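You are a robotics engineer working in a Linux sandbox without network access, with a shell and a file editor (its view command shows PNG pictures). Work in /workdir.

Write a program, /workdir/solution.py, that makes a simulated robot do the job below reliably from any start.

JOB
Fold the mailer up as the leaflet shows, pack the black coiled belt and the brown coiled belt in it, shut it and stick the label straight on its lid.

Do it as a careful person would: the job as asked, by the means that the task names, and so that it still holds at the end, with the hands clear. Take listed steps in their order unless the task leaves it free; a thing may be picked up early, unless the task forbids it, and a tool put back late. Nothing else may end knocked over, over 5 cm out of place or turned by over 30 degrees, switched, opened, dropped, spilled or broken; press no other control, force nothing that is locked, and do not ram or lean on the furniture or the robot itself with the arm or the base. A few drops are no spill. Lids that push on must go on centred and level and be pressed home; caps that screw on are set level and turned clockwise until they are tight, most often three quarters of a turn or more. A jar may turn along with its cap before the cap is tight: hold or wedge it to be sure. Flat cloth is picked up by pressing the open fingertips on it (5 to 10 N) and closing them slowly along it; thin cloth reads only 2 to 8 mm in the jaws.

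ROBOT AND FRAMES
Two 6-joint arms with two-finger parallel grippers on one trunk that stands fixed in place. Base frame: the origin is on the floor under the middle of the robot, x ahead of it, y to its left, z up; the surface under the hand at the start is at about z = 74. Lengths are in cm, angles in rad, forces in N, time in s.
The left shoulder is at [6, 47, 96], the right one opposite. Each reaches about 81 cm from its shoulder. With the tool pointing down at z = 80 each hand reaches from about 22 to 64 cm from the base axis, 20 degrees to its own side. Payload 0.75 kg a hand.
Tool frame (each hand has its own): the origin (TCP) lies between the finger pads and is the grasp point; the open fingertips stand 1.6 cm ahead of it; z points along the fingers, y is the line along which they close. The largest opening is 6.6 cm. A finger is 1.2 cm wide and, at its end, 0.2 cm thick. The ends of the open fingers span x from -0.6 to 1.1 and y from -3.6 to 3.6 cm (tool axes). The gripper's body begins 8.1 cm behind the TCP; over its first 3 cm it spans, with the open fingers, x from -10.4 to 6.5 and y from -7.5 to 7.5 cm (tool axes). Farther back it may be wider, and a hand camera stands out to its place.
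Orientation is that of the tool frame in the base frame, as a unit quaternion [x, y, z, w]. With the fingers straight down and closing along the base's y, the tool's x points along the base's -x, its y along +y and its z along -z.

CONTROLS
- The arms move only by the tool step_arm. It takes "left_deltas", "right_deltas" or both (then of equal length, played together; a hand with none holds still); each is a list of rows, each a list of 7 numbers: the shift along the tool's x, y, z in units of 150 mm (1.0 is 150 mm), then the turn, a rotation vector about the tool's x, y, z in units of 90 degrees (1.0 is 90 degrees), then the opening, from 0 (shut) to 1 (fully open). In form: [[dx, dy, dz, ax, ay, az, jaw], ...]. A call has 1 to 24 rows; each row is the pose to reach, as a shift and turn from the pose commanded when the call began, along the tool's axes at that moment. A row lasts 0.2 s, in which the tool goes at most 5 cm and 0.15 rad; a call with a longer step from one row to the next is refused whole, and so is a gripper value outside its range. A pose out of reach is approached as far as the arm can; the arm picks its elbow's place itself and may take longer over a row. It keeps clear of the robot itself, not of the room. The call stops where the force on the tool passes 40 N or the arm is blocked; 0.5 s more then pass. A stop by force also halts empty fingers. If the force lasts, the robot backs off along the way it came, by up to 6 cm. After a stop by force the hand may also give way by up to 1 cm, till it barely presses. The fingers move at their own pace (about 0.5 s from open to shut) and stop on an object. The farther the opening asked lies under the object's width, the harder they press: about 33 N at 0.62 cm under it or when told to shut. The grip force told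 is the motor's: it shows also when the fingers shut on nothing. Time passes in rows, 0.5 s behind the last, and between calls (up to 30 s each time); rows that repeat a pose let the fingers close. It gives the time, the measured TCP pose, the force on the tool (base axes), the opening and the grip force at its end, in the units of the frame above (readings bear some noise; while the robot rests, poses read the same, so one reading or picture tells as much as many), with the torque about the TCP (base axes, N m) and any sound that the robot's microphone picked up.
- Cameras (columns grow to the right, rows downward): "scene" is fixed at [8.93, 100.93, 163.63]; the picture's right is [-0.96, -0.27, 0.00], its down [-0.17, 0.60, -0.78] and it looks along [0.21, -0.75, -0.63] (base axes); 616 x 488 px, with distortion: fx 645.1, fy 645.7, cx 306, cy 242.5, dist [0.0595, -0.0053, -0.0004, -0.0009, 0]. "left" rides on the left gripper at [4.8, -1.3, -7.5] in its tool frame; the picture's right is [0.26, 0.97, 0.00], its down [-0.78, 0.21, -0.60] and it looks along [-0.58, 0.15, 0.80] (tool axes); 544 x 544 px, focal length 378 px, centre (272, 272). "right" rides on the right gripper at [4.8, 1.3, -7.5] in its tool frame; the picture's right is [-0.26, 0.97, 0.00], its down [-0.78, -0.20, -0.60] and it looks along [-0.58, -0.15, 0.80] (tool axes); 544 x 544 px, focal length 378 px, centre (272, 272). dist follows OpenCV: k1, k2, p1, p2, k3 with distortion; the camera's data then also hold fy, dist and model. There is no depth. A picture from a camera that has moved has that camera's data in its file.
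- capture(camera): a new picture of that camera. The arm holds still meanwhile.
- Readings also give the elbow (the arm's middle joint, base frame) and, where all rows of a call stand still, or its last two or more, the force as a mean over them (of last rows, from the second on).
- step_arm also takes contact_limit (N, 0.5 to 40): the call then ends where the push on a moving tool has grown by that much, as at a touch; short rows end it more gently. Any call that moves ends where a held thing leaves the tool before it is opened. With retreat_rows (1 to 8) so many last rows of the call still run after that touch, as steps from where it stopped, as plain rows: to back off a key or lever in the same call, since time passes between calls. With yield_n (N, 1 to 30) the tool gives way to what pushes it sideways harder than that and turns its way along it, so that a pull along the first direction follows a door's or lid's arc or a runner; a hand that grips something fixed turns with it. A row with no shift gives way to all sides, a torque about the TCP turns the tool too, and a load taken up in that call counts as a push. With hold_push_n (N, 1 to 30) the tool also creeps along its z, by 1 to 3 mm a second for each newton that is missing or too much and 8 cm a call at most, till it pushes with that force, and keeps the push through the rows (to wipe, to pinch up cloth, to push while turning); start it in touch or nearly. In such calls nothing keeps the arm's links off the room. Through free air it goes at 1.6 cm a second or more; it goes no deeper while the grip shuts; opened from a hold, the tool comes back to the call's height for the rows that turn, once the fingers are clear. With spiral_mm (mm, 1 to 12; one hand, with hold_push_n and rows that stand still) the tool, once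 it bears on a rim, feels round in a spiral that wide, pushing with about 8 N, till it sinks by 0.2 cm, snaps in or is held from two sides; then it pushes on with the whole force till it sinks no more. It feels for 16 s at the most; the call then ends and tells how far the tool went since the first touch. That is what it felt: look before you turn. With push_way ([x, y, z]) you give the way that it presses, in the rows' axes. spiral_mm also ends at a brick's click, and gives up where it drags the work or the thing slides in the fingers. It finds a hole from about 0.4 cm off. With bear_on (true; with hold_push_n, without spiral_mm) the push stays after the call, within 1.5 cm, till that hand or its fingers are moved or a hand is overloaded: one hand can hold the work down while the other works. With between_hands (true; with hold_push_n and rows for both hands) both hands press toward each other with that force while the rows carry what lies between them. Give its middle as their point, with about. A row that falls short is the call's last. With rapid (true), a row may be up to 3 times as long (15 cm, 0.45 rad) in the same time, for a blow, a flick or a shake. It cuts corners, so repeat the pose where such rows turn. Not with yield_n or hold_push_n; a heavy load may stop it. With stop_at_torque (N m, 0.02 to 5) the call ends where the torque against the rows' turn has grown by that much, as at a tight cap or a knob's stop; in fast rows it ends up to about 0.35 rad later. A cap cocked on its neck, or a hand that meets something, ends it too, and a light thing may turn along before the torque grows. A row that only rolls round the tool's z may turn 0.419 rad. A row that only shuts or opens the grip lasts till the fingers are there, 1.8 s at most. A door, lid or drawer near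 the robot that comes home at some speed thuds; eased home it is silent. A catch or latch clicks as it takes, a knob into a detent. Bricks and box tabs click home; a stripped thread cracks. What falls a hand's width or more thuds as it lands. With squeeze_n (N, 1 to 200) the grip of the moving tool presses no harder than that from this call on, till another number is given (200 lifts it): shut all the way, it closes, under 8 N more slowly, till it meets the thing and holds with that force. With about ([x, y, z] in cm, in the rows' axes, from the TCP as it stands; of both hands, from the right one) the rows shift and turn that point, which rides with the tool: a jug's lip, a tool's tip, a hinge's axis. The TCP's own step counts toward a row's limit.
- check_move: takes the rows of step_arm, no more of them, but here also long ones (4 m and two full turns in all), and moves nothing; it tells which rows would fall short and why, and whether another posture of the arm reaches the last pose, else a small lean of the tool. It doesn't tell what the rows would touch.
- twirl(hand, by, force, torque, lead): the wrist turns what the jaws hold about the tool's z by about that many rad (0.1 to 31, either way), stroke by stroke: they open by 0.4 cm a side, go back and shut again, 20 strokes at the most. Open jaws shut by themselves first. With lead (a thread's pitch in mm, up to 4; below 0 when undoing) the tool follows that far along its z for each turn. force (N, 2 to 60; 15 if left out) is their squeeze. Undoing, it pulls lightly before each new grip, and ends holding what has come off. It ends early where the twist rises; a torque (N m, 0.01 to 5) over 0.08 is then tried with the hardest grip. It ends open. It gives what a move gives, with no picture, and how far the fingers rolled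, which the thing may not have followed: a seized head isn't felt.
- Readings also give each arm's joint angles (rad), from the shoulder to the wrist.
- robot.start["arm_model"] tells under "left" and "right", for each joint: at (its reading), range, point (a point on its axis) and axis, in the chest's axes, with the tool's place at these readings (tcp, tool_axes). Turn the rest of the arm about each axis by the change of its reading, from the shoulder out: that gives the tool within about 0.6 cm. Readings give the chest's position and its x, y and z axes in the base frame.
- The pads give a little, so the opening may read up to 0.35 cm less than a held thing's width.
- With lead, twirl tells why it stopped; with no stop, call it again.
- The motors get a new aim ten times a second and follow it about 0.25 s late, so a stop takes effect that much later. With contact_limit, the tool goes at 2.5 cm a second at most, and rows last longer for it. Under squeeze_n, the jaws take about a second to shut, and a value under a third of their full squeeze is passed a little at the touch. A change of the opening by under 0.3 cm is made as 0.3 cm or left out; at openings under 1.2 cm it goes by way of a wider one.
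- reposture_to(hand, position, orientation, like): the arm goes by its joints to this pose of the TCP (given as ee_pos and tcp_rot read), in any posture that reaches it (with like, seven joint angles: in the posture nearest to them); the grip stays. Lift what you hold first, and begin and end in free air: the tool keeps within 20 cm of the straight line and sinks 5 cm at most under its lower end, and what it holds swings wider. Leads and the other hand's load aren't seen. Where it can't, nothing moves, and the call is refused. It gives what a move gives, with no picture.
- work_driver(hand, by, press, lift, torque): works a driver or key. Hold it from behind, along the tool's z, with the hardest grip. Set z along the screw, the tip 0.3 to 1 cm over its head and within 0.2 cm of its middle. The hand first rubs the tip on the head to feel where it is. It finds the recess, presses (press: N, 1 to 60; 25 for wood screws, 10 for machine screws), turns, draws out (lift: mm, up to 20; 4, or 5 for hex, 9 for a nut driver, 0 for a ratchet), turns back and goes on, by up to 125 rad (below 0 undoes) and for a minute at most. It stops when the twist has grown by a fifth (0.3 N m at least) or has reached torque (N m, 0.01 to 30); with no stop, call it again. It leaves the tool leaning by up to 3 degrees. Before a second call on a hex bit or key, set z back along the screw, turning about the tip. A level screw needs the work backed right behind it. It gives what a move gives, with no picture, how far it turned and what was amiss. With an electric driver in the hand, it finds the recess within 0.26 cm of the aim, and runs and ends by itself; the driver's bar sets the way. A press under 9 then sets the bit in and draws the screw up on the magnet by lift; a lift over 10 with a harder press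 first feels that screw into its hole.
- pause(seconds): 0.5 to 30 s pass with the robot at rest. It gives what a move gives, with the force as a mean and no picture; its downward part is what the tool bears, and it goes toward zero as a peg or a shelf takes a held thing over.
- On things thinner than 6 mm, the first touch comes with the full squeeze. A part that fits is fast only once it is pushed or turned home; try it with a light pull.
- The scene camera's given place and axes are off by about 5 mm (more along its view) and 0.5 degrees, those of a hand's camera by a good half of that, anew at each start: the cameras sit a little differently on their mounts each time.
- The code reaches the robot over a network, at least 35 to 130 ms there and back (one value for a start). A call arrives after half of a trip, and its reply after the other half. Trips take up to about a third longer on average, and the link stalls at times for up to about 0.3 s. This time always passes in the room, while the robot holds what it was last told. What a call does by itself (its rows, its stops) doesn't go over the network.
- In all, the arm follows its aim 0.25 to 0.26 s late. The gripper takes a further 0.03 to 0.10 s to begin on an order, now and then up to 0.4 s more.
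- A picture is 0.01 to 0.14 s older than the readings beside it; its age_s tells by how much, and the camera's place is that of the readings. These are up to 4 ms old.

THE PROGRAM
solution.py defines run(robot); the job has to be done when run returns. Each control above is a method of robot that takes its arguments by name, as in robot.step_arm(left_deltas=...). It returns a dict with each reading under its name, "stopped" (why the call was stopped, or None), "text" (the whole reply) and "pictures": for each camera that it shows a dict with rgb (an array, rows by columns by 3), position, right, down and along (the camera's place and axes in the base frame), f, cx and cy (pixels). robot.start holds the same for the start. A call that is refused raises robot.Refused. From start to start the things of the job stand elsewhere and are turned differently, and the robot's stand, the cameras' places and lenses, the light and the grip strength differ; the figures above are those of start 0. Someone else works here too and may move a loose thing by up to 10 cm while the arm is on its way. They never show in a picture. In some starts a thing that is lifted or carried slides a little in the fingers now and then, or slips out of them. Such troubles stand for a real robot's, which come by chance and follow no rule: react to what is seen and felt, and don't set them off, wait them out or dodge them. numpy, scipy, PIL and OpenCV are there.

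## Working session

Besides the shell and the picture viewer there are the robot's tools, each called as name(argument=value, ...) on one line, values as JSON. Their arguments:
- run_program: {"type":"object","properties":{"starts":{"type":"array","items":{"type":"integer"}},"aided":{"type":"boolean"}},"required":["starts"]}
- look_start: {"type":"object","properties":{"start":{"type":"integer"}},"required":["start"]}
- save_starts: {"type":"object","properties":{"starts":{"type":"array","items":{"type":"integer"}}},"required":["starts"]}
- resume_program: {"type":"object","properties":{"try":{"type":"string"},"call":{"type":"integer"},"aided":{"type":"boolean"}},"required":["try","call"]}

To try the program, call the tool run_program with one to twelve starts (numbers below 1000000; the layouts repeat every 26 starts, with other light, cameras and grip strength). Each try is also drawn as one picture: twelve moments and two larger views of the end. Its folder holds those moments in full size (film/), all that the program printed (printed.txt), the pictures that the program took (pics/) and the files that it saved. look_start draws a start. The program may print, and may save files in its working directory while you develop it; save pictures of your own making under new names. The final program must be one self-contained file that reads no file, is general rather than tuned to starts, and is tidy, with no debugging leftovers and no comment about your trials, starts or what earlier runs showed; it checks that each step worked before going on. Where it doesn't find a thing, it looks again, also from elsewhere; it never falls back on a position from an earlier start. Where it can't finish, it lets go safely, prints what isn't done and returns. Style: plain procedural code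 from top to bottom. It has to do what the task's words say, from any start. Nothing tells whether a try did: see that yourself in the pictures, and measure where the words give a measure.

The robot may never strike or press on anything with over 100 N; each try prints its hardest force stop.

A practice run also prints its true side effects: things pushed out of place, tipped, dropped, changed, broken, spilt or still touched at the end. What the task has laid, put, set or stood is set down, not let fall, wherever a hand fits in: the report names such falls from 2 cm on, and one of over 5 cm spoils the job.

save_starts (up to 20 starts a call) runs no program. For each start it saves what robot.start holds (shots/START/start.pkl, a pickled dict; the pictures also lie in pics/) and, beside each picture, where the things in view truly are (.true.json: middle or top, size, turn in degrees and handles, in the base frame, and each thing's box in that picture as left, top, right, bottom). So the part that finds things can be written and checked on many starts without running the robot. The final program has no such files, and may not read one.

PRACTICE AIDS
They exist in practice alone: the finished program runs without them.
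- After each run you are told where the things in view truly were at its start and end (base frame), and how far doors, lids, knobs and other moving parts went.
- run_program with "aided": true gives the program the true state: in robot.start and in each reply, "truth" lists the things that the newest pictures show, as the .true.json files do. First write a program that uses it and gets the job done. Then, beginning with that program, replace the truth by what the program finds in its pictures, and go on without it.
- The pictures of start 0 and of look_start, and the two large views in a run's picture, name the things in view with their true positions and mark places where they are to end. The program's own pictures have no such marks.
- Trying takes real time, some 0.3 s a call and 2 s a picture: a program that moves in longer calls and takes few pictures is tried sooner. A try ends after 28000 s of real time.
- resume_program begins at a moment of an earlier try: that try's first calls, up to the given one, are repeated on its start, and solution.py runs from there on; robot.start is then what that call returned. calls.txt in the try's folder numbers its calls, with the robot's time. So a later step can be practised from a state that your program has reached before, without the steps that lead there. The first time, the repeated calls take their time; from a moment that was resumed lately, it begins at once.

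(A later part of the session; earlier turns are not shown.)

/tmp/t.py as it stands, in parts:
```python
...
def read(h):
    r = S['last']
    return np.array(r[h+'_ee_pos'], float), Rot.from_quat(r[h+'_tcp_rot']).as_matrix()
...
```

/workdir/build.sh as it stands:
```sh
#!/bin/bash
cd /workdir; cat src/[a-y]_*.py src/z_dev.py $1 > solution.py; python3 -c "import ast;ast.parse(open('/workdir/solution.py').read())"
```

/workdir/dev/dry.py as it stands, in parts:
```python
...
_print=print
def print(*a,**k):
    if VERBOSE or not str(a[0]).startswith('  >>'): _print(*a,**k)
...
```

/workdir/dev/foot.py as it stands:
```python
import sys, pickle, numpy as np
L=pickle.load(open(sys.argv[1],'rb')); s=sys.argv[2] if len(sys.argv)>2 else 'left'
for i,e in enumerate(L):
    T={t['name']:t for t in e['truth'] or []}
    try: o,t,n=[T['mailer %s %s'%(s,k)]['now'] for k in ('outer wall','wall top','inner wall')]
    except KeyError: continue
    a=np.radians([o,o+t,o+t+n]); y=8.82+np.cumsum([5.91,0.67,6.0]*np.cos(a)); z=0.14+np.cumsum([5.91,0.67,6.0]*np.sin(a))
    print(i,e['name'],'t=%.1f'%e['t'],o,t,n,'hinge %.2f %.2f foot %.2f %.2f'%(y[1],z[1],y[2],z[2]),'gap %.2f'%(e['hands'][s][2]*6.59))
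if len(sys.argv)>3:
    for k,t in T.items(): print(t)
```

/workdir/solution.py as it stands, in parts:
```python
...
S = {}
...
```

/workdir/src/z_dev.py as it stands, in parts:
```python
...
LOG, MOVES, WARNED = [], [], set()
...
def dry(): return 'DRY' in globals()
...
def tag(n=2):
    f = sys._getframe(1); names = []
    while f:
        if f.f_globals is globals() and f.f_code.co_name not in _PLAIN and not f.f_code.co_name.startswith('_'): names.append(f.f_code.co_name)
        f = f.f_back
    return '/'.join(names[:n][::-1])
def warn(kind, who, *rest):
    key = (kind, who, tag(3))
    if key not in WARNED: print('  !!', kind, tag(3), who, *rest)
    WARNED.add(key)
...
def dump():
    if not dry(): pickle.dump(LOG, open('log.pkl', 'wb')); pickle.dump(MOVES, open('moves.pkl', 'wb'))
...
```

```bash
cd /workdir; cat src/g_fold.py src/h_pack.py
```

```text
# ---------------------------------------------------------------- the long walls

def ear_grip(h, x, slant):
    return pinched(h, 'back ear', [x, 10.05, CARD / 2], frame([-sin(slant), -cos(slant), 0], -Z))


def pick_up_back_wall(h):
    """Get the flat back ear between the fingers and lift the wall by it."""
    if angle(h, 'back ear') < 8:
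        pry(h, [7.6, 8.48], Y, 4.57, 1, 45, 12 + 2 * S['effort'])
    scoop(h, [7.4, 8.48], Y, 4.57, 1, 35, 3.0, side=-35)
    expect(h, {'back ear': 55})
    move(step=1.2, rest=2, **{h: ear_grip(h, 7.4, 35)({})})
    S[h]['holds'] = 'pinch'
    release(OTHER[h])
    park(OTHER[h])
    bend(h, [{'back': 45, 'back ear': 30}, {'back': 75, 'back ear': 10}], ear_grip(h, 7.4, 35))


def crease_back_wall(h):
    """Bend the wall so far that it stays half up, which leaves room for a hand over the floor."""
    bend(h, [{'back': 106, 'back ear': 5}], ear_grip(h, 7.4, 35))
    wait(10)
    bend(h, [{'back': 66, 'back ear': 15}], ear_grip(h, 7.4, 35))
    let_go(h, 0.6)
    expect(h, {'back': 56})


def raise_back_wall(h):
    hold(OTHER[h], [7.6, 3, CARD], leaning(-5, 35), 28)
    bring(OTHER[h], (pick_up_back_wall, h))
    observe(h)
    pick_up_back_wall(h)
    bring(h, (crease_back_wall, h), (stand_front_wall, h), (overfold_back_wall, h))
    crease_back_wall(h)
    observe(h)


def pry_front_wall(h):
    pry(h, [-5.15, -2.6], -X, 5.85, -1, 66, 15 + 2 * S['effort'])
    expect(h, {'front': 25})


def overfold_front_wall(h):
    """Push the wall far past upright, so that it springs back to upright."""
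    R, rest = pitched(-X, 20, -1), angle(h, 'front')

    def pushing(fold, force=1):
        a = fold['front']
        point = spot(h, 'front', [-5.15 - np.interp(a, [8, 30, 60], [5.6, 5.0, 4.5]), 2.5, -0.1], fold)
        return at(h, point, R, 0.5, -1, force * a / 25 * axes(h, 'front', fold)[:, 2])
    if rest < 40:
        level = touch_down(h, [-11.9, 2.5, 0], R, 0.5, -1)
        move(step=0.4, **{h: at(h, [-10.8, 2.5, level], R, 0.5, -1, -3 * Z)})
    else:
        travel(h, drawn_back(pushing({'front': rest - 20}), 3))
    expect(h, {'front': 8 if rest < 40 else rest - 20})
    bend(h, [{'front': a} for a in (30, 60, 90, 146 + 4 * S['effort']) if a > rest - 20], pushing, step=0.8)
    wait(10)
    bend(h, [{'front': 100}, {'front': 74}], lambda fold: pushing(fold, 0))
    expect(h, {'front': 86})
    lift_off(h, 4)


def stand_front_wall(h):
    hold(OTHER[h], [3.5, 7, CARD], leaning(0, 38, 40), 28)
    do(h, pry_front_wall, lambda: angle(h, 'front') > 7, (overfold_front_wall, h))
    do(h, overfold_front_wall, lambda: angle(h, 'front') > 77)
    release(OTHER[h])
    park(OTHER[h])


def overfold_back_wall(h):
    grip = ear_grip(h, 8.4, 30)

    def overfold():
        bend(h, [{'back': 90, 'back ear': -12}, {'back': 150 + 3 * S['effort'], 'back ear': -60}], grip)
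        wait(10)
        bend(h, [{'back': 88, 'back ear': -15}], grip)

    def leave():
        let_go(h, 0.3)
        expect(h, {'back': 82, 'back ear': -12})
    pinch(h, grip({}), 0.45, 5.5)
    bring(h, (overfold,))
    overfold()
    bring(h, (leave,), (build_side, h), (grip_side_wall, h))
    leave()
    observe(h)


# ---------------------------------------------------------------- the side walls

def fold_ear(h, wall):
    name, out = wall + ' ear', 1 if wall == 'back' else -1

    def pushing(fold):
        a = fold[name]
        point = [out * np.interp(a, [30, 120], [6.3, 7.0]), np.interp(a, [0, 90], [12.1, 11.8]), -0.6]
        R = leaning(np.interp(a, [60, 120], [-4, -17 * out]), 48, 35)
        return at(h, spot(h, name, point, fold) + np.clip(a / 150, 0, 0.5) * Z, R)
    start = {name: angle(h, name) - 18}
    travel(h, drawn_back(pushing(start), 5))
    move(**{h: pushing(start)})
    expect(h, start)
    bend(h, [{name: 60}, {name: 160 + 3 * S['effort']}], pushing, step=1)
    wait(8)
    bend(h, [{name: 72}], pushing)
    expect(h, {name: 88})
    let_go(h, 0.0)


def fold_ears(h):
    for wall in ('back', 'front'):
        if angle(h, wall + ' ear') < 76:
            fold_ear(h, wall)


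def right_front_wall(h):
    def pushing(fold):
        return at(h, spot(h, 'front', [-8.6, 7.2, -0.5], fold), leaning(-12, 50, 35))
    start = {'front': angle(h, 'front') - 14}
    travel(h, drawn_back(pushing(start), 5))
    move(**{h: pushing(start)})
    expect(h, start)
    bend(h, [{'front': 97}], pushing, step=0.6)
    bend(h, [{'front': 70}], pushing)
    expect(h, {'front': 86})
    let_go(h, 0.0, 8)


def right_back_wall(h):
    def pushing(fold, aside=0):
        return at(h, spot(h, 'wing', [17.5, 10.3 + aside, -0.5], fold), leaning(15, 35, 105))
    start = {'back': angle(h, 'back') - 9}
    travel(h, pushing(start, 5))
    move(**{h: pushing(start)})
    expect(h, start)
    bend(h, [{'back': 94, 'lid': 10}], pushing, step=0.8)
    bend(h, [{'back': 76, 'lid': 0}], pushing)
    move(**{h: pushing({}, 6)})
    expect(h, {'back': 84})


def lift_side_wall(h):
    """Pry the flat side flap up by its end and lift it so that its creases stay bent."""
    def lifting(fold):
        d = np.interp(fold['outer'] + fold['top'], [40, 100], [3.4, 1.4])
        return at(h, spot(h, 'inner', [-2.2, 15.4 + d, -0.1], fold), pitched(Y, 40, 1, fold['outer'] / 7), 1.0, 1,
                  np.interp(fold['top'], [10, 30], [0, 5]) * axes(h, 'inner', fold)[:, 2])
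    if spot(h, 'inner', [0, 20.8, 0], {})[2] < 0.8:
        pry(h, [-2.2, 15.4], Y, 5.4, 1, 50, 12 + 2 * S['effort'])
    scoop(h, [-2.2, 15.4], Y, 5.4, 1, 40, 2.0)
    expect(h, {'outer': 0, 'top': 0, 'inner': 50})
    bend(h, [{'outer': 40, 'top': 8, 'inner': 20}, {'outer': 90, 'top': 15, 'inner': 22}, {'top': 45, 'inner': 28},
             {'top': 88, 'inner': 30}], lifting, step=1)
    wait(5)
    bend(h, [{'outer': 85, 'top': 50, 'inner': 15}, {'outer': 35, 'top': 40, 'inner': 10}], lifting)
    let_go(h, 1.0, 7)
    expect(h, {'outer': 50, 'top': 45, 'inner': 12})


def roll_side_wall(h):
    """Roll the flap over the ears with one finger, squeeze the double wall and draw it down till its tab clicks."""
    R, clicks = leaning(-8, 0, -90), S['clicks']

    def rolling(fold):
        facing = fold['outer'] + fold['top'] + fold['inner']
        point = spot(h, 'inner', [-1, 15.4 + np.interp(facing, [140, 215], [2.6, 3.9]), -0.1], fold)
        return at(h, point, R, np.interp(facing, [200, 215], [1, (9.2 - point[1]) / GAP]), 1)
    first = {'outer': angle(h, 'outer') - 12, 'top': angle(h, 'top'), 'inner': angle(h, 'inner')}
    travel(h, rolling(first)._replace(p=rolling(first).p + 1.5 * SIDE[h] * box_axes()[:, 1]))
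    expect(h, first)
    bend(h, [{'outer': 92, 'top': 65, 'inner': 22}, {'outer': 91, 'top': 86, 'inner': 40},
             {'outer': 90, 'inner': 76}], rolling, step=1)
    move(step=0.5, rest=2, **{h: at(h, [-1, 8.48, 3.0], R)})
    move(rest=4, options=dict(squeeze_n=9), **{h: at(h, [-1, 8.48, 3.0], R)})
    move(step=0.25, **{h: [at(h, [-1, 8.48, z], R, push=-10 * Z) for z in (2.8, 2.0)]})
    move(options=dict(squeeze_n=200), **{h: at(h, [-1, 8.48, 2.0], R, 0.4)})
    expect(h, {'top': 90, 'inner': 90})
    let_go(h, 0.4, 7)
    if S['clicks'] > clicks:
        S['locked'].add(h)


def press_side_wall(h):
    R, clicks = leaning(-8, 0, -45), S['clicks']
    travel(h, at(h, [-1, 8.35, 9], R))
    move(step=0.5, **{h: [at(h, [-1, 8.35, 6.3], R), at(h, [-1, 8.35, 6.2], R, push=-(26 + 3 * S['effort']) * Z)]})
    lift_off(h)
    if S['clicks'] > clicks or S['effort'] > 1 or 'rehearsal' in S:
        S['locked'].add(h)


def side_stands(h):
    return angle(h, 'outer') > 80 and angle(h, 'top') + angle(h, 'inner') > 165


def build_side(h):
    other = OTHER[h]
    if other in S['locked']:
        grip_side_wall(other)
    else:
        hold(other, [-0.8, 7, CARD], leaning(-10, 42, 103), 28)
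    observe(h)
    if not side_stands(h):
        do(h, fold_ears, lambda: min(angle(h, 'front ear'), angle(h, 'back ear')) > 75)
        do(h, right_front_wall, lambda: angle(h, 'front') > 81 or other in S['locked'])
        do(h, right_back_wall, lambda: angle(h, 'back') > 80 or other in S['locked'])
        do(h, lift_side_wall, lambda: angle(h, 'outer') > 25 and angle(h, 'top') > 20)
        do(h, roll_side_wall, lambda: side_stands(h))
    do(h, press_side_wall, lambda: h in S['locked'] and side_stands(h))
    if other not in S['locked']:
        release(other)


# ---------------------------------------------------------------- the lid's flaps

def fold_tuck_flap(h):
    """Bend the flap so that it rests short of square and will spring against the front wall."""
    grip = pinched(h, 'tuck', [23.2, 4.9, CARD / 2], frame([-sin(20), -cos(20), 0], Z))
    pinch(h, grip({}), 0.6, 5.5)
    bend(h, [{'tuck': 60, 'lid': -8}, {'tuck': 120 + 5 * S['effort'], 'lid': -15}], grip)
    wait(5)
    bend(h, [{'tuck': 70, 'lid': -5}], grip)
    let_go(h, 0.4, 6)


def fold_wing(h):
    def pushing(fold):
        a = fold['wing']
        point = [15.6, np.interp(a, [40, 100], [11.8, 11.4]), np.interp(a, [0, 40, 130], [-0.6, 0, -0.5])]
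        lid = angle(h, 'lid') + 6 * cos(a) * np.clip(a / 30, 0, 1)
        return at(h, spot(h, 'wing', point, {**fold, 'lid': lid}), leaning(np.interp(a, [30, 130], [5, -22]), 55, 35),
                  push=np.interp(a, [0, 30], [0, 3]) * axes(h, 'wing', fold)[:, 2])
    start = {'wing': angle(h, 'wing') - 20}
    travel(h, drawn_back(pushing(start), 4))
    move(**{h: pushing(start)})
    expect(h, start)
    bend(h, [{'wing': 60}, {'wing': 165 + 3 * S['effort']}], pushing, step=1)
    wait(8)
    bend(h, [{'wing': 70}], pushing)
    expect(h, {'wing': 96})
    let_go(h, 0.0)


def fold_lid_flaps(h):
    release(h)
    grip_side_wall(OTHER[h])
    observe(h)
    do(h, fold_tuck_flap, lambda: angle(h, 'tuck') > 52)
    do(h, fold_wing, lambda: angle(h, 'wing') > 86, (grip_side_wall, h))


# ---------------------------------------------------------------- the belts

GRASP_LEAN, GRASP_HEIGHT = 25, 0.8


def grasp_pose(place, heading, jaw):
    """The fingers on either side of a belt on the table, the wrist leaning away from the heading."""
    ahead = np.array([cos(heading), sin(heading), 0])
    R = frame(ahead * sin(GRASP_LEAN) - Z * cos(GRASP_LEAN), np.cross(ahead, Z))
    return Pose(np.array([*place, TABLE + GRASP_HEIGHT]) + 0.25 * ahead - R @ tip_in_tool(jaw, 0), R, jaw)


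def best_grasp(h, places, buckle=None):
    """The cost and the heading of the best grasp that suits all these places and keeps off the buckle."""
    measure, choices = crowding(h), []
    for heading in range(-180, 180, 10):
        poses = [raised(grasp_pose(place, heading, 1.0), z) for place in places for z in (2, 6, 12)]
        off_buckle = 0 if buckle is None else 15 * sin(heading - buckle) ** 4 + sin(heading - buckle) ** 2
        ease = lack(min(slack(h, pose.p, pose.R) for pose in poses), 0.4)
        choices.append((measure(poses).sum() + off_buckle + 10 * ease, heading))
    return min(choices)


def measure_belt(view, place):
    return place, None


def sight_belt(h, colour):
    """Find a belt afresh from nearby, else from farther off, else anywhere.  Returns where its buckle points."""
    for distance in (28, 42, None):
        place = np.array([*S['belts'][colour], TABLE + BELT_HEIGHT])
        views = [watch(h, place, np.array([-0.1, 0, 1]), distance)] if distance else overview()
        found = find_belts(views).get(colour)
        if found is not None:
            S['belts'][colour], buckle = measure_belt(views[0], found) if distance == 28 else (found, None)
            if buckle is not None:
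                return buckle
            raise Trouble(f'the {colour} belt has moved')
    raise Trouble(f'the {colour} belt is nowhere to be seen')


def holds_belt(h):
    return 4.5 < gap(h) < 6


def pick_up_belt(h, colour, *later):
    """Take a belt across its round sides; the grasp also has to suit the later places.  Returns its heading."""
    buckle = sight_belt(h, colour)
    map_room(without=[colour])
    heading = best_grasp(h, [S['belts'][colour], *later], buckle)[1]
    travel(h, raised(grasp_pose(S['belts'][colour], heading, 1.0), 7))
    place, buckle = measure_belt(look(h), S['belts'][colour])
    if buckle is None:
        raise Trouble(f'the {colour} belt has moved')
    move(step=1, **{h: [raised(grasp_pose(place, heading, 1.0), z) for z in (3, 0)]})
    move(rest=3, **{h: grasp_pose(place, heading, 0.65)})
    S[h]['holds'] = 'belt'
    if not holds_belt(h):
        raise Trouble(f'missed the {colour} belt')
    move(step=1, **{h: raised(S[h]['goal'], 3.5)})
    return heading


def set_down_belt(h, pose):
    if not holds_belt(h):
        raise Trouble('a belt has slipped from the fingers')
    move(step=0.5, **{h: pose})
    move(rest=2, **{h: pose._replace(jaw=gap(h) / GAP + 0.14)})
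    S[h]['holds'] = None


def hand_for(places):
    """The hand that can best carry a belt between these places."""
    return min(HANDS, key=lambda h: best_grasp(h, places)[0] + (h == 'right'))


def parking_place(colour, busy):
    """The nearest place for a belt that is well reached and well clear of the busy area and of everything else."""
    here, places = S['belts'][colour], MAP[::4, ::4].reshape(-1, 3)
    depth = places[:, :2] @ S['edge'][0] - S['edge'][1]
    costs = (lack(busy.query(places[:, :2])[0], 6.5) + lack(room_gap(places), 7.5) + lack(depth, 8)
             + lack(48, abs(places[:, 1])) + 0.02 * np.linalg.norm(places[:, :2] - here, axis=1)
             + 50 * lack(np.max([slack(h, places + 3 * Z, DOWN) for h in HANDS], 0), 0.3) + lack(places[:, 0], 28))
    return min(places[np.argsort(costs)[:12], :2], key=lambda place: min(best_grasp(h, [here, place])[0] for h in HANDS))


def move_belt(colour, busy):
    map_room(without=[colour])
    place = parking_place(colour, busy)
    h = hand_for([S['belts'][colour], place])
    end = grasp_pose(place, pick_up_belt(h, colour, place), 0.65)
    travel(h, raised(end, 3.5))
    set_down_belt(h, end)
    S['belts'][colour] = place
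    lift_off(h, 6)
    map_room()
    park(h)


def busy_area():
    """All that the mailer and the hands will sweep close to the table if the belts to be packed are out of the way."""
    map_room(without=TO_PACK)
    need = rehearse([(fold_mailer,), (make_room_to_finish,), (shut_mailer,)], sliding=True)
    points = np.vstack([mailer_points(), *need['card'], *(hand_points(pose) for h in HANDS for pose in need[h][::2])])
    map_room()
    return cKDTree(undersides([points[points[:, 2] < TABLE + BELT_HEIGHT + 1.2]])[:, :2])


def packing_pose(h, side):
    """A belt rests on the floor, on the hand's own side (1) or the other; the hand keeps in front of the wings."""
    return at(h, [1.3, 3.1 * side, CARD + GRASP_HEIGHT + 0.3], leaning(-GRASP_LEAN - 1, -9 * side, -90), 0.65)


def lower_into_mailer(h, side):
    pose = packing_pose(h, side)
    travel(h, raised(drawn_back(pose, 6), 3))
    move(step=1, **{h: [drawn_back(pose, 6), drawn_back(pose, 1.5)]})


def pack_belt(colour):
    h = hand_for([S['belts'][colour]])
    side = SIDE[h] * (1 if colour == TO_PACK[0] else -1)
    pick_up_belt(h, colour)
    lower_into_mailer(h, side)
    set_down_belt(h, packing_pose(h, side))
    out = drawn_back(S[h]['goal'], 6)
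    move(step=1, **{h: [out, raised(out, 2)]})
    del S['belts'][colour]
    map_room()
    observe(h)
    park(h)
```

```bash
cd /workdir; cat src/i_shut.py src/y_main.py src/z_dev.py; cat dev/dry.py dev/lib.py dev/alldry.sh dev/mkdry.py dev/f1.py
```

```text
# ---------------------------------------------------------------- the lid

LID_TOP = 6.25


def swing_lid(h):
    """One finger pushes the lid from behind while the other steers the tuck flap in behind the front wall."""
    def on_lid(fold, lean, jaw):
        push = np.interp(fold['lid'], [0, 25, 50], [0, 3, 4]) * axes(h, 'lid', fold)[:, 2]
        return at(h, spot(h, 'lid', [19.2, 3.5, -0.05], fold), pitched(X, lean, 1, 18), jaw, 1, push)

    def swinging(fold):
        return on_lid(fold, np.interp(fold['lid'], [10, 45], [0, 12]), 1.0)

    def steering(fold):
        way = spot(h, 'lid', [19.2, 3.5, -0.05], fold) - spot(h, 'tuck', [23.4, 3.5, -0.05], fold)
        return on_lid(fold, -np.degrees(np.arctan2(way[2], way[0])), np.linalg.norm(way) / GAP)

    def pressing(fold):
        return on_lid(fold, np.interp(fold['lid'], [68, 82], [-25, 0]), np.interp(fold['lid'], [68, 82], [0.45, 0.75]))
    start, rest = {'lid': angle(h, 'lid') - 8}, angle(h, 'tuck')
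    travel(h, raised(swinging(start), 6))
    move(**{h: swinging(start)})
    expect(h, start)
    bend(h, [{'lid': 25}, {'lid': 51}], swinging, step=0.8)
    peek('swung', h)
    bend(h, [{'lid': 52, 'tuck': rest + 5}, {'lid': 53, 'tuck': 118}], steering, step=0.6)
    peek('bent', h)
    bend(h, [{'lid': 68, 'tuck': 114}], steering, step=0.6)
    peek('in', h)
    bend(h, [{'lid': 88, 'tuck': 90}], pressing, step=0.8)
    lift_off(h, 4)
    expect(h, {'left wing': 90, 'right wing': 90})


def press_lid(h):
    hold(h, [-3.3, 2, LID_TOP], leaning(10, 30, 0), 15 + 4 * S['effort'])
    expect(h, {'lid': 90})
    lift_off(h)


def shut_mailer():
    h = 'left'
    hold(OTHER[h], [0, 8.1, LID_TOP], leaning(-10, 38, 0), 20)
    observe(h)
    do(h, swing_lid, lambda: angle(h, 'lid') > 68 and angle(h, 'lid') + angle(h, 'tuck') > 172)
    release(OTHER[h])
    do(h, press_lid, lambda: angle(h, 'lid') > 89)


# ---------------------------------------------------------------- the label

LABEL_PLACE = np.array([0.0, -2.2, LID_TOP + 0.05])


def measure_label(view):
    return True


def label_pose(pitch, inward, up, jaw):
    """The fingers above and below the label's free end, leaning so far from upright."""
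    u = rot(2, S['label'][2])[:, 0]
    R = pitched(-u, pitch, 1)
    point = np.array([*S['label'][:2], TABLE + FEEDER_HEIGHT + up]) + (inward - 2.75) * u
    return Pose(point - R @ tip_in_tool(jaw, 0), R, jaw)


def peel_label(h):
    """Pinch the label's free end and peel it up, so that it stands straight out of the fingers."""
    middle = np.array([*S['label'][:2], TABLE + FEEDER_HEIGHT])
    if not measure_label(watch(h, middle, np.array([-0.1, 0, 1]), 24)):
        raise Trouble('the label is not where it was')
    map_room()

    def awkward(pitch):
        poses = [drawn_back(label_pose(pitch, 0, 0.3, 0.55), by) for by in (0, 4)]
        return crowding(h)(poses[1:])[0] + 500 * lack(slack(h, *poses[0][:2]), 0.1) - pitch / 10
    pitch = min(range(30, 61, 5), key=awkward)
    note('pitch', pitch)
    pinch(h, label_pose(pitch, 0, 0.25, 0.0), 0.55, 4)
    S[h]['holds'] = 'label'
    move(step=0.5, **{h: [label_pose(pitch, s * (1 - sin(pitch)), 0.25 + s * cos(pitch), 0.0) for s in (4, 8)]})
    move(step=1, **{h: raised(S[h]['goal'], 4)})


def lay_label(h):
    """Set the label's far end on the lid and lower the rest; the other hand holds it while the fingers slip out."""
    R, far = pitched(-X, 60, -1), mirror(h) @ LABEL_PLACE + 4.1 * X

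    def laying(a, up=0, jaw=0, back=0):
        return at(h, far + 6.8 * np.array([-cos(a), 0, sin(a)]) + up * Z - back * X, R, jaw, -1)
    travel(h, laying(30, 2.5))
    peek('hover', h)
    move(step=0.4, **{h: [laying(30, -0.1), laying(20), laying(12), laying(6)]})
    hold(OTHER[h], LABEL_PLACE + 2.5 * X, leaning(10, 38, 0), 10)
    move(rest=1, **{h: laying(6, 0, 0.25)})
    S[h]['holds'] = None
    move(step=0.4, **{h: [laying(6, 0, 0.25, 1.5), laying(6, 0.8, 0.25, 3.5), laying(6, 3, 0.25, 4.5)]})
    release(OTHER[h])
    park(h)


def press_label(h):
    for x in (3, 0, -3):
        point = mirror(h) @ LABEL_PLACE + x * X
        level = touch_down(h, point, leaning(0, 0), 0.55)
        move(rest=3, **{h: at(h, [*point[:2], level], leaning(0, 0), 0.55, push=-10 * Z)})
        lift_off(h)


def stick_label():
    observe('right')
    peel_label('right')
    lay_label('right')
    press_label('left')
    observe('left')


# ---------------------------------------------------------------- the job

TO_PACK = ('black', 'brown')


def back_off():
    """Let go of the mailer, draw both hands back and look at it afresh."""
    for h in HANDS:
        release(h)
        move(**{h: drawn_back(S[h]['goal'], 3)})
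        park(h)
    observe('left')


def ensure(what, done, step, *args):
    """Try a step, harder each time, until it is seen to be done."""
    for S['effort'] in range(4):
        if done():
            return
        try:
            step(*args)
        except (Trouble, S['robot'].Refused) as trouble:
            print(f'Trying to {what}: {trouble}')
            back_off()
    if not done():
        raise Trouble('could not ' + what)


def get_ready():
    S['box'] = find_blank([view_of(name, pic) for name, pic in S['reply']['pictures'].items()])
    move(step=4, left=park_pose('left'), right=park_pose('right'))
    views = calibrate()
    if not survey(views + overview()):
        raise Trouble('survey')


def clear_belts_away():
    busy = busy_area()
    for colour in sorted(TO_PACK, key=lambda colour: -busy.query(S['belts'][colour])[0]):
        ensure(f'put the {colour} belt aside', lambda: busy.query(S['belts'][colour])[0] > 4.2, move_belt, colour, busy)


def fold_mailer():
    ensure('raise the back wall', lambda: S['fold']['back'] > 35, raise_back_wall, 'left')
    ensure('stand the front wall up', lambda: S['fold']['front'] > 77, stand_front_wall, 'left')
    ensure('stand the back wall up', lambda: S['fold']['back'] > 74, overfold_back_wall, 'left')
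    for h in HANDS:
        ensure(f'lock the {h} wall', lambda: h in S['locked'] and side_stands(h), build_side, h)
    for h in HANDS[::-1]:
        ensure(f'fold the {h} wing', lambda: angle(h, 'tuck') > 52 and angle(h, 'wing') > 86, fold_lid_flaps, h)


def make_room_to_finish():
    grip_side_wall('right')
    bring('right', (release, 'right'), (lower_into_mailer, 'left', 1), (lower_into_mailer, 'left', -1), (shut_mailer,),
          (lay_label, 'right'), (press_label, 'left'))
    release('right')
    park('right')
    observe('left')


def pack_belts():
    for colour in TO_PACK:
        ensure(f'pack the {colour} belt', lambda: colour not in S['belts'], pack_belt, colour)


def shut_lid():
    ensure('shut the lid', lambda: S['fold']['lid'] > 89, shut_mailer)


def run(robot):
    begin(robot)
    for step in (get_ready, clear_belts_away, fold_mailer, make_room_to_finish, pack_belts, shut_lid, stick_label):
        step()
    for h in HANDS:
        park(h)




# ================================================================ development hooks
import pickle, sys, copy
np.set_printoptions(precision=2, suppress=True, linewidth=160)
LOG, MOVES, WARNED = [], [], set()
NAMES = {'front': 'front wall', 'back': 'back wall', 'lid': 'lid', 'tuck': 'tuck flap'}
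for _h in HANDS:
    NAMES.update({_h + ' ' + a: _h + ' ' + b for a, b in (('front ear', 'front ear'), ('back ear', 'back ear'), ('wing', 'lid wing'), ('outer', 'outer wall'), ('top', 'wall top'), ('inner', 'inner wall'))})
def dry(): return 'DRY' in globals()
_PLAIN = {'do', 'note', 'peek', 'watch', 'track', 'bring', 'best_place', 'rehearse', 'move', 'send', 'go_on', 'look', 'tag', 'warn', 'run', '<module>', 'ensure', '<lambda>', '<listcomp>', '<dictcomp>', 'capture', 'step_arm', 'pause', 'check_path', 'bend', 'check_fold', 'observe', '_note', 'main'}
def tag(n=2):
    f = sys._getframe(1); names = []
    while f:
        if f.f_globals is globals() and f.f_code.co_name not in _PLAIN and not f.f_code.co_name.startswith('_'): names.append(f.f_code.co_name)
        f = f.f_back
    return '/'.join(names[:n][::-1])
def warn(kind, who, *rest):
    key = (kind, who, tag(3))
    if key not in WARNED: print('  !!', kind, tag(3), who, *rest)
    WARNED.add(key)
class Spy:
    def __init__(s, robot): s.r = robot; s.start = robot.start; s.Refused = robot.Refused; s.n = 0; s.last = None
    def _note(s, reply):
        s.n += 1; s.last = reply
        if reply.get('truth'): S['truth'] = reply['truth']
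        for k in reply if 'time_s' in reply else ():
            if k not in s.start and not any(w in k for w in ('mean force', 'joints allow', 'truth', 'stops so far')):
                print('  **', tag(), 't=%.0f' % reply['time_s'], k[:32], ':', str(reply[k])[:70])
        return reply
    def capture(s, **k): return s._note(s.r.capture(**k))
    def step_arm(s, **k): return s._note(s.r.step_arm(**k))
    def pause(s, **k): return s._note(s.r.pause(**k))
_begin, _look, _send = begin, look, send
def begin(robot): _begin(Spy(robot))
def look(name):
    view = _look(name); reply = S['robot'].last
    if not dry():
        LOG.append(dict(name=name, jpg=cv2.imencode('.jpg', reply['pictures'][name]['rgb'], [cv2.IMWRITE_JPEG_QUALITY, 96, cv2.IMWRITE_JPEG_SAMPLING_FACTOR, cv2.IMWRITE_JPEG_SAMPLING_FACTOR_444])[1], pic={k: v for k, v in reply['pictures'][name].items() if k != 'rgb'},
                    view={k: v for k, v in view.items() if k not in ('rgb', 'grey', 'warm')}, fold=dict(S['fold']), white=S['white'][name], call=S['robot'].n,
                    truth=reply.get('truth'), box=np.array(S.get('box', [0, 0, 0])), tag=tag(3), t=S['reply']['time_s'], hands={h: (*true_pose(h), gap(h) / GAP) for h in HANDS}))
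    return view
def send(paths, options):
    if dry() and 'check_path' in globals():
        for h, path in paths.items(): check_path(h, path)
    out = _send(paths, options); reply = S['reply']
    MOVES.append({h: dict(sent=S[h]['sent'], read=read_pose(h), F=reply[h+'_contact_force'], gap=gap(h), goal=tuple(S[h]['goal']), true=true_pose(h), stopped=out[0], tag=tag(3), t=reply['time_s'], moved=h in paths, box=np.array(S.get('box', [0, 0, 0])), call=S['robot'].n) for h in HANDS})
    return out
def T():
    return {t['name']: t for t in S.get('truth') or S['robot'].start.get('truth') or []}
def now(name):
    return T().get('mailer ' + NAMES[name], {}).get('now', np.nan)
def true_box():
    m = T()['mailer']; return np.array([*m['centre'][:2], np.radians(m['yaw'] + 90)])
def short(n): return ''.join(w[0] for w in n.split()) if ' ' in n else n
def force(h):
    return mirror(h) @ box_axes().T @ np.array(S['reply'][h + '_contact_force'])
def save_state(name):
    d = {k: (dict(v, goal=tuple(v['goal'])) if k in HANDS else v) for k, v in S.items() if k not in ('robot', 'reply', 'room')}
    d['calls'] = S['robot'].n
    pickle.dump(d, open(name + '.pkl', 'wb'))
def load_state(path):
    S.update(pickle.load(open(path, 'rb')))
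    S['robot'].n = S.pop('calls')
    for h in HANDS: S[h]['goal'] = Pose(*S[h]['goal'])
    if 'leaflet' in S: map_room()
def dump():
    if not dry(): pickle.dump(LOG, open('log.pkl', 'wb')); pickle.dump(MOVES, open('moves.pkl', 'wb'))
def real(): return 'rehearsal' not in S
def note(*a):
    if real() and not dry(): print('   ', tag(), *[round(float(x), 2) if isinstance(x, (float, np.floating)) else x for x in a])
def truth_of(entries):
    seen = {}
    for e in entries:
        for t in e['truth'] or []:
            if t['name'] != 'coiled belt': seen[t['name']] = t
    fold = {n: seen['mailer ' + k]['now'] for n, k in NAMES.items() if 'mailer ' + k in seen}
    m = seen.get('mailer')
    return fold, m and np.array([*m['centre'][:2], np.radians(m['yaw'] + 90)]), m and m['tilt'], seen
def fold_text(f): return ' '.join('%s=%.0f' % (short(n), a) for n, a in f.items() if abs(a) > 0.9)
def peek(what, h):
    if real() and not dry() and AIDED():
        look(h); f, b, tilt, _ = truth_of(LOG[-1:]); print('    peek', what, fold_text(f), 'F', force(h), 'gap', gap(h))
def AIDED(): return bool(S.get('truth') or S['robot'].start.get('truth'))
USE = dict(track=False, belt=False, label=False)
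_track, _measure_belt, _measure_label, _calibrate, _best_place = track, measure_belt, measure_label, calibrate, best_place
def calibrate():
    views = _calibrate()
    if AIDED(): S['gauge'] = S['box'] - truth_of(LOG)[1]
    return views
def track(views):
    if dry(): return
    before, old = dict(S['fold']), S['box']
    for e in LOG[-len(views):]: e['group'] = S['robot'].n
    if USE['track'] or not AIDED(): _track(views)
    text = ''
    if AIDED():
        f, b, tilt, _ = truth_of(LOG[-len(views):])
        if b is not None: b = b + S['gauge']; b[2] = old[2] + wrap(b[2] - old[2])
        if USE['track']: text = ' ERR %s %s' % (None if b is None else (S['box'] - b) * [1, 1, 57.3], ' '.join('%s%+.0f' % (short(n), S['fold'][n] - a) for n, a in f.items() if abs(S['fold'][n] - a) > 5))
        else:
            S['fold'] = {**S['fold'], **f}
            if b is not None: S['box'] = b
        if tilt: text += ' tilt %s' % tilt
    print('%s t=%.0f #%d moved %s |' % (tag(), S['reply']['time_s'], S['robot'].n, np.round((S['box'] - old) * [1, 1, 57.3], 1)), ' '.join('%s=%.0f' % (short(n), a) for n, a in S['fold'].items() if abs(a - before[n]) > 2.5), text)
    save_state('s%d' % S['robot'].n)
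def measure_belt(view, place):
    if dry(): return place, 20.
    LOG[-1]['belt'] = place
    if USE['belt'] or not AIDED(): return _measure_belt(view, place)
    B = [t for t in LOG[-1]['truth'] or [] if t['name'] == 'coiled belt' and np.linalg.norm(t['centre'][:2] - place) < 3]
    return (B[0]['centre'][:2] + S['gauge'][:2], B[0]['yaw']) if B else (place, None)
def measure_label(view):
    if dry(): return True
    LOG[-1]['label'] = S['label']
    if USE['label'] or not AIDED(): return _measure_label(view)
    t = truth_of(LOG)[3]['label']; S['label'] = np.r_[t['centre'][:2] + S['gauge'][:2], np.radians(t['yaw'] + 90)]
    return True
def best_place(h, steps, turning):
    new = _best_place(h, steps, turning); t = S.pop('terms')[:, int(new is not S['box'])]
    if real() and (new is not S['box'] or t.sum() > 0.5): print('  >>', tag(1), steps[0][0].__name__, np.round(new * [1, 1, 57.3], 1), t if t.sum() > 0.3 else '')
    return new
"""dry run of the whole job on an ideal robot: python3 dev/dry.py LAYOUT... [-v]"""
exec(open('/workdir/dev/lib.py').read())
DRY=True; LAY=pickle.load(open('/workdir/tmp/layouts.pkl','rb')); VERBOSE='-v' in sys.argv
class Fake:
    class Refused(Exception): pass
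    def __init__(s,k):
        s.r=pickle.load(open('/workdir/shots/%d/start.pkl'%k,'rb')); s.pose={h:park_pose(h)[:2] for h in HANDS}; s.start=s.reply(); s.calls=0
    def reply(s):
        for h in HANDS: s.r[h+'_ee_pos']=list(s.pose[h][0]); s.r[h+'_tcp_rot']=list(Rotation.from_matrix(s.pose[h][1]).as_quat())
        s.r['stopped']=None; return dict(s.r)
    def step_arm(s,**k):
        s.calls+=1
        for h in HANDS:
            rows=k.get(h+'_deltas')
            if rows:
                p,R=s.pose[h]; a=np.array(rows); b=np.vstack([np.zeros(7),a]); Q=Rotation.from_rotvec(b[:,3:6]*np.pi/2)
                if np.linalg.norm(np.diff(b[:,:3],axis=0),axis=1).max()*15>5 or (Q[:-1].inv()*Q[1:]).magnitude().max()>0.15: warn('REFUSED',h)
                s.pose[h]=(p+R@a[-1,:3]*15,R@Q[-1].as_matrix()); s.r[h+'_finger_gap']=5.1 if abs(a[-1,6]-0.65)<1e-6 else a[-1,6]*6.59; n=len(a)
        s.r['time_s']+=0.2*n+0.6; return {**s.reply(), **({'heard':'click'} if 'press_side' in tag(5) else {})}
    def pause(s,seconds): s.r['time_s']+=seconds; return s.reply()
def command_for(h,pose): return pose.p,pose.R
def look(name): S['pics']=S.get('pics',0)+1; return None
def find_belts(views): return dict(S['belts'])
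def check_path(h,path):
    t=tag(9); pts=np.array([hand_points(p) for p in path[::-1][::2]]); P=np.array([p.p for p in path]); R=np.array([p.R for p in path])
    sl=slack(h,P,R)
    if sl.min()<0.02: i=sl.argmin(); warn('SLACK',h,round(sl.min(),2),P[i],inverse(h,P[i],R[i]))
    g=hand_gap(pts)
    if g.min()<0.7 and not ('label' in t and 'travel' not in t): warn('ROOM',h,round(g.min(),1),pts[np.unravel_index(g.argmin(),g.shape)])
    g=cKDTree(hand_points(S[OTHER[h]]['goal'])).query(pts,distance_upper_bound=3)[0]
    if g.min()<0.9: warn('HANDS',h,round(g.min(),1))
    if 'travel' in t:
        g=cKDTree(mailer_points()).query(pts,distance_upper_bound=3)[0]
        if g.min()<0.6: i=np.unravel_index(g.argmin(),g.shape); warn('BOX',h,round(g.min(),1),'row',len(path)-2*i[0],'of',len(path),to_box(pts[i]))
    g=room_gap(mailer_points())
    if g.min()<0.3: warn('CARD','',round(g.min(),1),mailer_points()[g.argmin()])
_print=print
def print(*a,**k):
    if VERBOSE or not str(a[0]).startswith('  >>'): _print(*a,**k)
def get_ready(): S.update(copy.deepcopy(LAY[K])); map_room()
_move_belt=move_belt
def move_belt(colour,busy):
    a=S['belts'][colour]; _move_belt(colour,busy); print('  >> belt',a,S['belts'][colour])
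for K in [int(a) for a in sys.argv[1:] if a.isdigit()]:
    WARNED.clear(); r=Fake(K); t0=time.time(); _print('== layout',K)
    try: run(r)
    except Trouble as e: _print('TROUBLE',e)
    if VERBOSE: _print('calls',r.calls,'pics',S.get('pics'),'time',round(r.r['time_s']),'cpu',round(time.time()-t0))
"""shared helpers for offline work"""
import pickle,sys,glob,json,numpy as np,cv2,os,time
for _f in sorted(glob.glob('/workdir/src/[a-y]_*.py'))+['/workdir/src/z_dev.py']: exec(compile(open(_f).read(),_f,'exec'),globals())
def rundir(r):
    r=str(r); return r if os.path.isdir(r) else sorted(glob.glob('/workdir/runs/'+r+('' if '_' in r else '_*')))[0]
def load_log(r): return pickle.load(open(rundir(r)+'/log.pkl','rb'))
def raw(e): return cv2.imdecode(e['jpg'],1)
def logged_view(e):
    S.setdefault('white',{})[e['name']]=e['white']
    v=view_of(e['name'],{**e['pic'],'rgb':raw(e)}); v.update(e['view']); return v
def layout_truth(k):
    out=[]
    for f in glob.glob(f'/workdir/shots/{k%26}/pics/*.true.json'):
        for t in json.load(open(f))['things']:
            if not any(o['name']==t['name'] and o.get('centre')==t.get('centre') for o in out): out.append(t)
    return out
def sheet(tiles,cols,path='/workdir/tmp/s.png'):
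    tiles=[np.clip(t,0,255).astype(np.uint8) for t in tiles]; tiles=[np.dstack([t]*3) if t.ndim==2 else t for t in tiles]
    H=max(t.shape[0] for t in tiles); W=max(t.shape[1] for t in tiles)
    tiles=[np.pad(t,((0,H-t.shape[0]),(0,W-t.shape[1]),(0,0))) for t in tiles]
    while len(tiles)%cols: tiles.append(0*tiles[0])
    cv2.imwrite(path,np.vstack([np.hstack(tiles[i:i+cols]) for i in range(0,len(tiles),cols)])[...,::-1])
#!/bin/bash
cd /workdir; export OMP_NUM_THREADS=1 OPENBLAS_NUM_THREADS=1; mkdir -p tmp/dry
L=${@:-$(seq 0 25)}
printf '%s\n' $L | xargs -P 2 -I{} sh -c 'python3 dev/dry.py {} -v > tmp/dry/{}.txt 2>&1'
for k in $L; do grep -v '>>' tmp/dry/$k.txt | grep -v '^calls' | sed 's/fold_mailer\///; s/  */ /g; s/== layout/==/' | cut -c1-140; done
exec(open('/workdir/dev/lib.py').read())
out={}
RED={0:(43.4,30.8),2:(38.4,35.8),8:(43.4,25.8),12:(38.4,30.8),14:(43.4,40.8),21:(38.4,40.8),25:(69,10.5),1:(43.4,30.8),10:(48.4,30.8)}
tiles=[]
for k in range(26):
    st=pickle.load(open(f'/workdir/shots/{k}/start.pkl','rb')); S['white']={}
    V=[view_of(n,p) for n,p in st['pictures'].items()]; tr=layout_truth(k)
    m=[x for x in tr if x['name']=='mailer'][0]; lab=[x for x in tr if x['name']=='label'][0]
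    S['box']=np.array([*m['centre'][:2],np.radians(m['yaw']+90)]); S['edge']=(np.array([1.,0]),18.5) if k!=25 else (np.array([.71,-.71]),17.)
    B=[x for x in tr if x['name']=='coiled belt']; t=[np.array(x['centre'][:2]) for x in B if x['yaw']!=-130]; r=[np.array(x['centre'][:2]) for x in B if x['yaw']==-130]
    sc=[v for v in V if v['name']=='scene']
    red=r[0] if r else np.array(RED[k]) if k in RED else None
    if red is None:
        im=top_view(sc,1.8); m=cv2.blur(np.float32(im[...,0]>1.8*im[...,1]+0.02),(7,7)); red=MAP[np.unravel_index(m.argmax(),m.shape)][:2]
    S['belts']=dict(black=t[0],brown=t[1],red=red); flat=top_view(sc,0)
    out[k]=dict(box=S['box'],edge=S['edge'],belts=S['belts'],label=np.r_[lab['centre'][:2],np.radians(lab['yaw']+90)],leaflet=find_leaflet(flat))
    xs=MAP[out[k]['leaflet']>0]; print(k,len(t),red,xs[:,0].min() if len(xs) else None,end=' | ')
pickle.dump(out,open('/workdir/tmp/layouts.pkl','wb'))
def run(robot):
    begin(robot)
    S['box']=find_blank([view_of(n,p) for n,p in robot.start['pictures'].items()]); t=true_box()
    move(step=4,left=park_pose('left'),right=park_pose('right'))
    ok=calibrate(); print(ok,(S['box']-t)*[1,1,57.3],(true_box()-t)*[1,1,57.3])
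    views=overview()
    save_state('cal'); dump()
```

```bash
cd /workdir; python3 - <<'E'
import re
s=open('src/z_dev.py').read()
s=s.replace("""def warn(kind, who, *rest):
    key = (kind, who, tag(3))
    if key not in WARNED: print('  !!', kind, tag(3), who, *rest)
    WARNED.add(key)""","""def warn(kind, who, level=0, *rest):
    key = (kind, who[:1], tag(3).replace('fold_mailer/', ''))
    if key not in WARNED or level < WARNED[key][0]: WARNED[key] = (level, *rest)""")
s=s.replace("LOG, MOVES, WARNED = [], [], set()","LOG, MOVES, WARNED = [], [], {}")
s=s.replace("""        for k in reply if 'time_s' in reply else ():""","""        for k in reply if 'time_s' in reply and not dry() else ():""")
open('src/z_dev.py','w').write(s)
s=open('dev/dry.py').read()
s=s.replace("if g.min()<0.3: warn('CARD'","if g.min()<0.3 and np.any(S['box']!=LAY[K]['box']): warn('CARD'")
s=s.replace("""    if VERBOSE: _print('calls'""","""    worst={}
    for (kind,who,t),v in WARNED.items():
        key=(kind,who,t if VERBOSE else '')
        if key not in worst or v[0]<worst[key][1][0]: worst[key]=(t,v,worst.get(key,(0,0,0))[2]+1)
        else: worst[key]=(*worst[key][:2],worst[key][2]+1)
    for (kind,who,_),(t,v,n) in worst.items(): _print('  !!',kind,who,t,*[np.round(x,1) if isinstance(x,np.ndarray) else x for x in v])
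    if VERBOSE: _print('calls'""")
open('dev/dry.py','w').write(s)
open('dev/alldry.sh','w').write('''#!/bin/bash
cd /workdir; export OMP_NUM_THREADS=1 OPENBLAS_NUM_THREADS=1; mkdir -p tmp/dry
L=${@:-$(seq 0 25)}
printf '%s\\n' $L | xargs -P 2 -I{} sh -c 'python3 dev/dry.py {} -v > tmp/dry/{}.txt 2>&1'
python3 dev/drysum.py $L
''')
open('dev/drysum.py','w').write('''import sys
for k in sys.argv[1:]:
    W={}; other=[]
    for l in open(f'/workdir/tmp/dry/{k}.txt'):
        w=l.split()
        if l.startswith('  !!'):
            kind=w[1]; who=w[2] if w[2] in 'lr' else ''; r=w[3:] if who else w[2:]
            lv=float(r[1]); 
            if (kind,who) not in W or lv<W[kind,who][1]: W[kind,who]=(r[0],lv,W.get((kind,who),(0,0,0))[2]+1)
            else: W[kind,who]=(*W[kind,who][:2],W[kind,who][2]+1)
        elif not l.startswith(('  >>','==','calls')): other.append(l.strip()[:80])
    print(k,'; '.join('%s%s %s %.2f x%d'%(a[:2],b,t[-32:],lv,n) for (a,b),(t,lv,n) in W.items() if not (a=='HANDS' and 'roll_side' in t and lv>0.3)),*other[-2:])
''')
E
python3 dev/dry.py 2 -v; python3 - <<'E'
import pickle,numpy as np
np.set_printoptions(precision=0,suppress=True)
L=pickle.load(open('/workdir/tmp/layouts.pkl','rb'))
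for k,l in L.items(): print(k,l['box']*[1,1,57.3],*[l['belts'][c] for c in ('black','brown','red')],l['label']*[1,1,57.3])
E
```

```text
== layout 2
  >> belt [40.7 21.7] [51. 36.]
  >> belt [50.4 24. ] [59. 44.]
  >> raise_back_wall pick_up_back_wall [26.  10.1 -2. ] 
  >> raise_back_wall crease_back_wall [44.   3.1  2. ] 
  >> stand_front_wall pry_front_wall [42.   5.1  2. ] 
  >> overfold_back_wall overfold [44.   3.1  6. ] 
  >> overfold_back_wall leave [44.   5.1  2. ] 
  >> build_side lift_side_wall [46.   4.1  2. ] 
  >> build_side fold_ears [39.  10.1  2. ] 
  >> build_side lift_side_wall [39.  13.1 14. ] 
  >> build_side roll_side_wall [37.   9.1 14. ] 
  >> fold_lid_flaps fold_wing [37.   9.1 10. ] 
  >> make_room_to_finish release [38.   9.1 10. ] 
  !! HANDS r build_side/roll_side_wall 0.5
calls 374 pics 77 time 1113 cpu 48
0 [ 29.   5. -20.] [27. 33.] [59. 11.] [43. 31.] [ 38. -31. -11.]
1 [ 37.  -5. -34.] [55. 25.] [30. 37.] [43. 31.] [ 44. -32. -38.]
2 [25.  2. -2.] [50. 24.] [41. 22.] [38. 36.] [ 32. -28.  23.]
3 [ 34.  -0. -32.] [58. 30.] [35. 23.] [43. 36.] [ 34. -30.  19.]
4 [ 28.   8. -17.] [52. 21.] [52. 30.] [40. 36.] [ 41. -32.  37.]
5 [35. -3. 17.] [48. 22.] [68. 34.] [48. 32.] [ 54. -35.  -5.]
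6 [38. -1.  7.] [36. 33.] [50. 21.] [47. 32.] [ 61. -34. -31.]
7 [ 34.  12. -11.] [29. 36.] [28. 57.] [43. 46.] [ 56. -20.   8.]
8 [ 30.  -3. -37.] [33. 37.] [54. 16.] [43. 26.] [ 52. -28. -10.]
9 [36.  6. -4.] [58. 30.] [61. 15.] [43. 31.] [ 32. -29.  -7.]
10 [ 35.   0. -28.] [59. 23.] [31. 27.] [48. 31.] [ 57. -33.  17.]
11 [34. -5. 15.] [30. 42.] [55. 25.] [43. 31.] [ 52. -31. -22.]
12 [23. -0.  4.] [29. 35.] [59. 30.] [38. 31.] [ 45. -28.  10.]
13 [ 36.  11. -18.] [28. 34.] [63. 28.] [48. 36.] [ 58. -28. -16.]
14 [ 32.   8. -25.] [52. 46.] [53. 19.] [43. 41.] [ 52. -16.  22.]
15 [30.  9. 19.] [28. 47.] [57. 23.] [44. 40.] [ 38. -24.  29.]
16 [33. -4.  4.] [29. 34.] [38. 42.] [43. 31.] [ 45. -31. -33.]
17 [ 37.   8. -29.] [60. 23.] [53. 40.] [43. 41.] [ 33. -29.  14.]
18 [ 34.   2. -27.] [32. 30.] [44. 49.] [43. 36.] [ 54. -32.  10.]
19 [ 36.  20. -17.] [64. 28.] [64. 38.] [48. 41.] [ 49. -22. -36.]
20 [34.  2.  6.] [62. 26.] [32. 37.] [48. 31.] [ 38. -29. -11.]
21 [ 25.   6. -25.] [30. 32.] [48. 24.] [38. 41.] [ 41. -19. -23.]
22 [36.  6. 31.] [27. 32.] [56. 34.] [43. 35.] [ 30. -33.   0.]
23 [33.  8.  1.] [64. 22.] [47. 26.] [48. 36.] [ 50. -27.  17.]
24 [32.  8. 18.] [34. 46.] [30. 36.] [43. 41.] [ 37. -29.   1.]
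25 [ 38.  -2. -57.] [59. 16.] [ 63. -21.] [69. 10.] [ 34. -32. -44.]
```

View /workdir/start0/pics/000_scene.png

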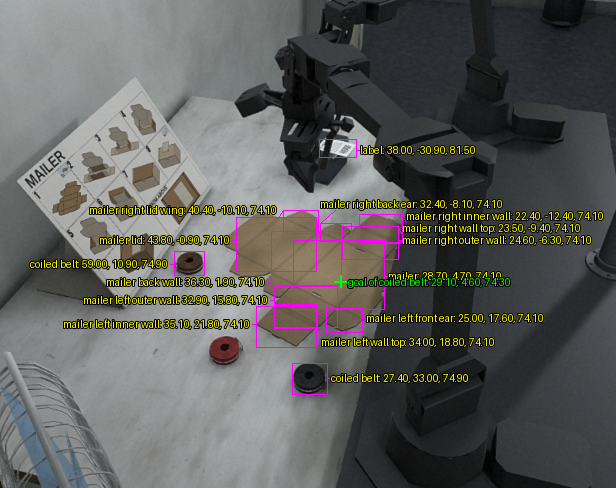

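```bash
cd /workdir; cat > dev/full.py <<'E'
_run = run
def run(robot):
    try: _run(robot)
    except Trouble as e: print('TROUBLE', e)
    finally: dump()
E
./build.sh dev/full.py
```

```text
(no output)
```

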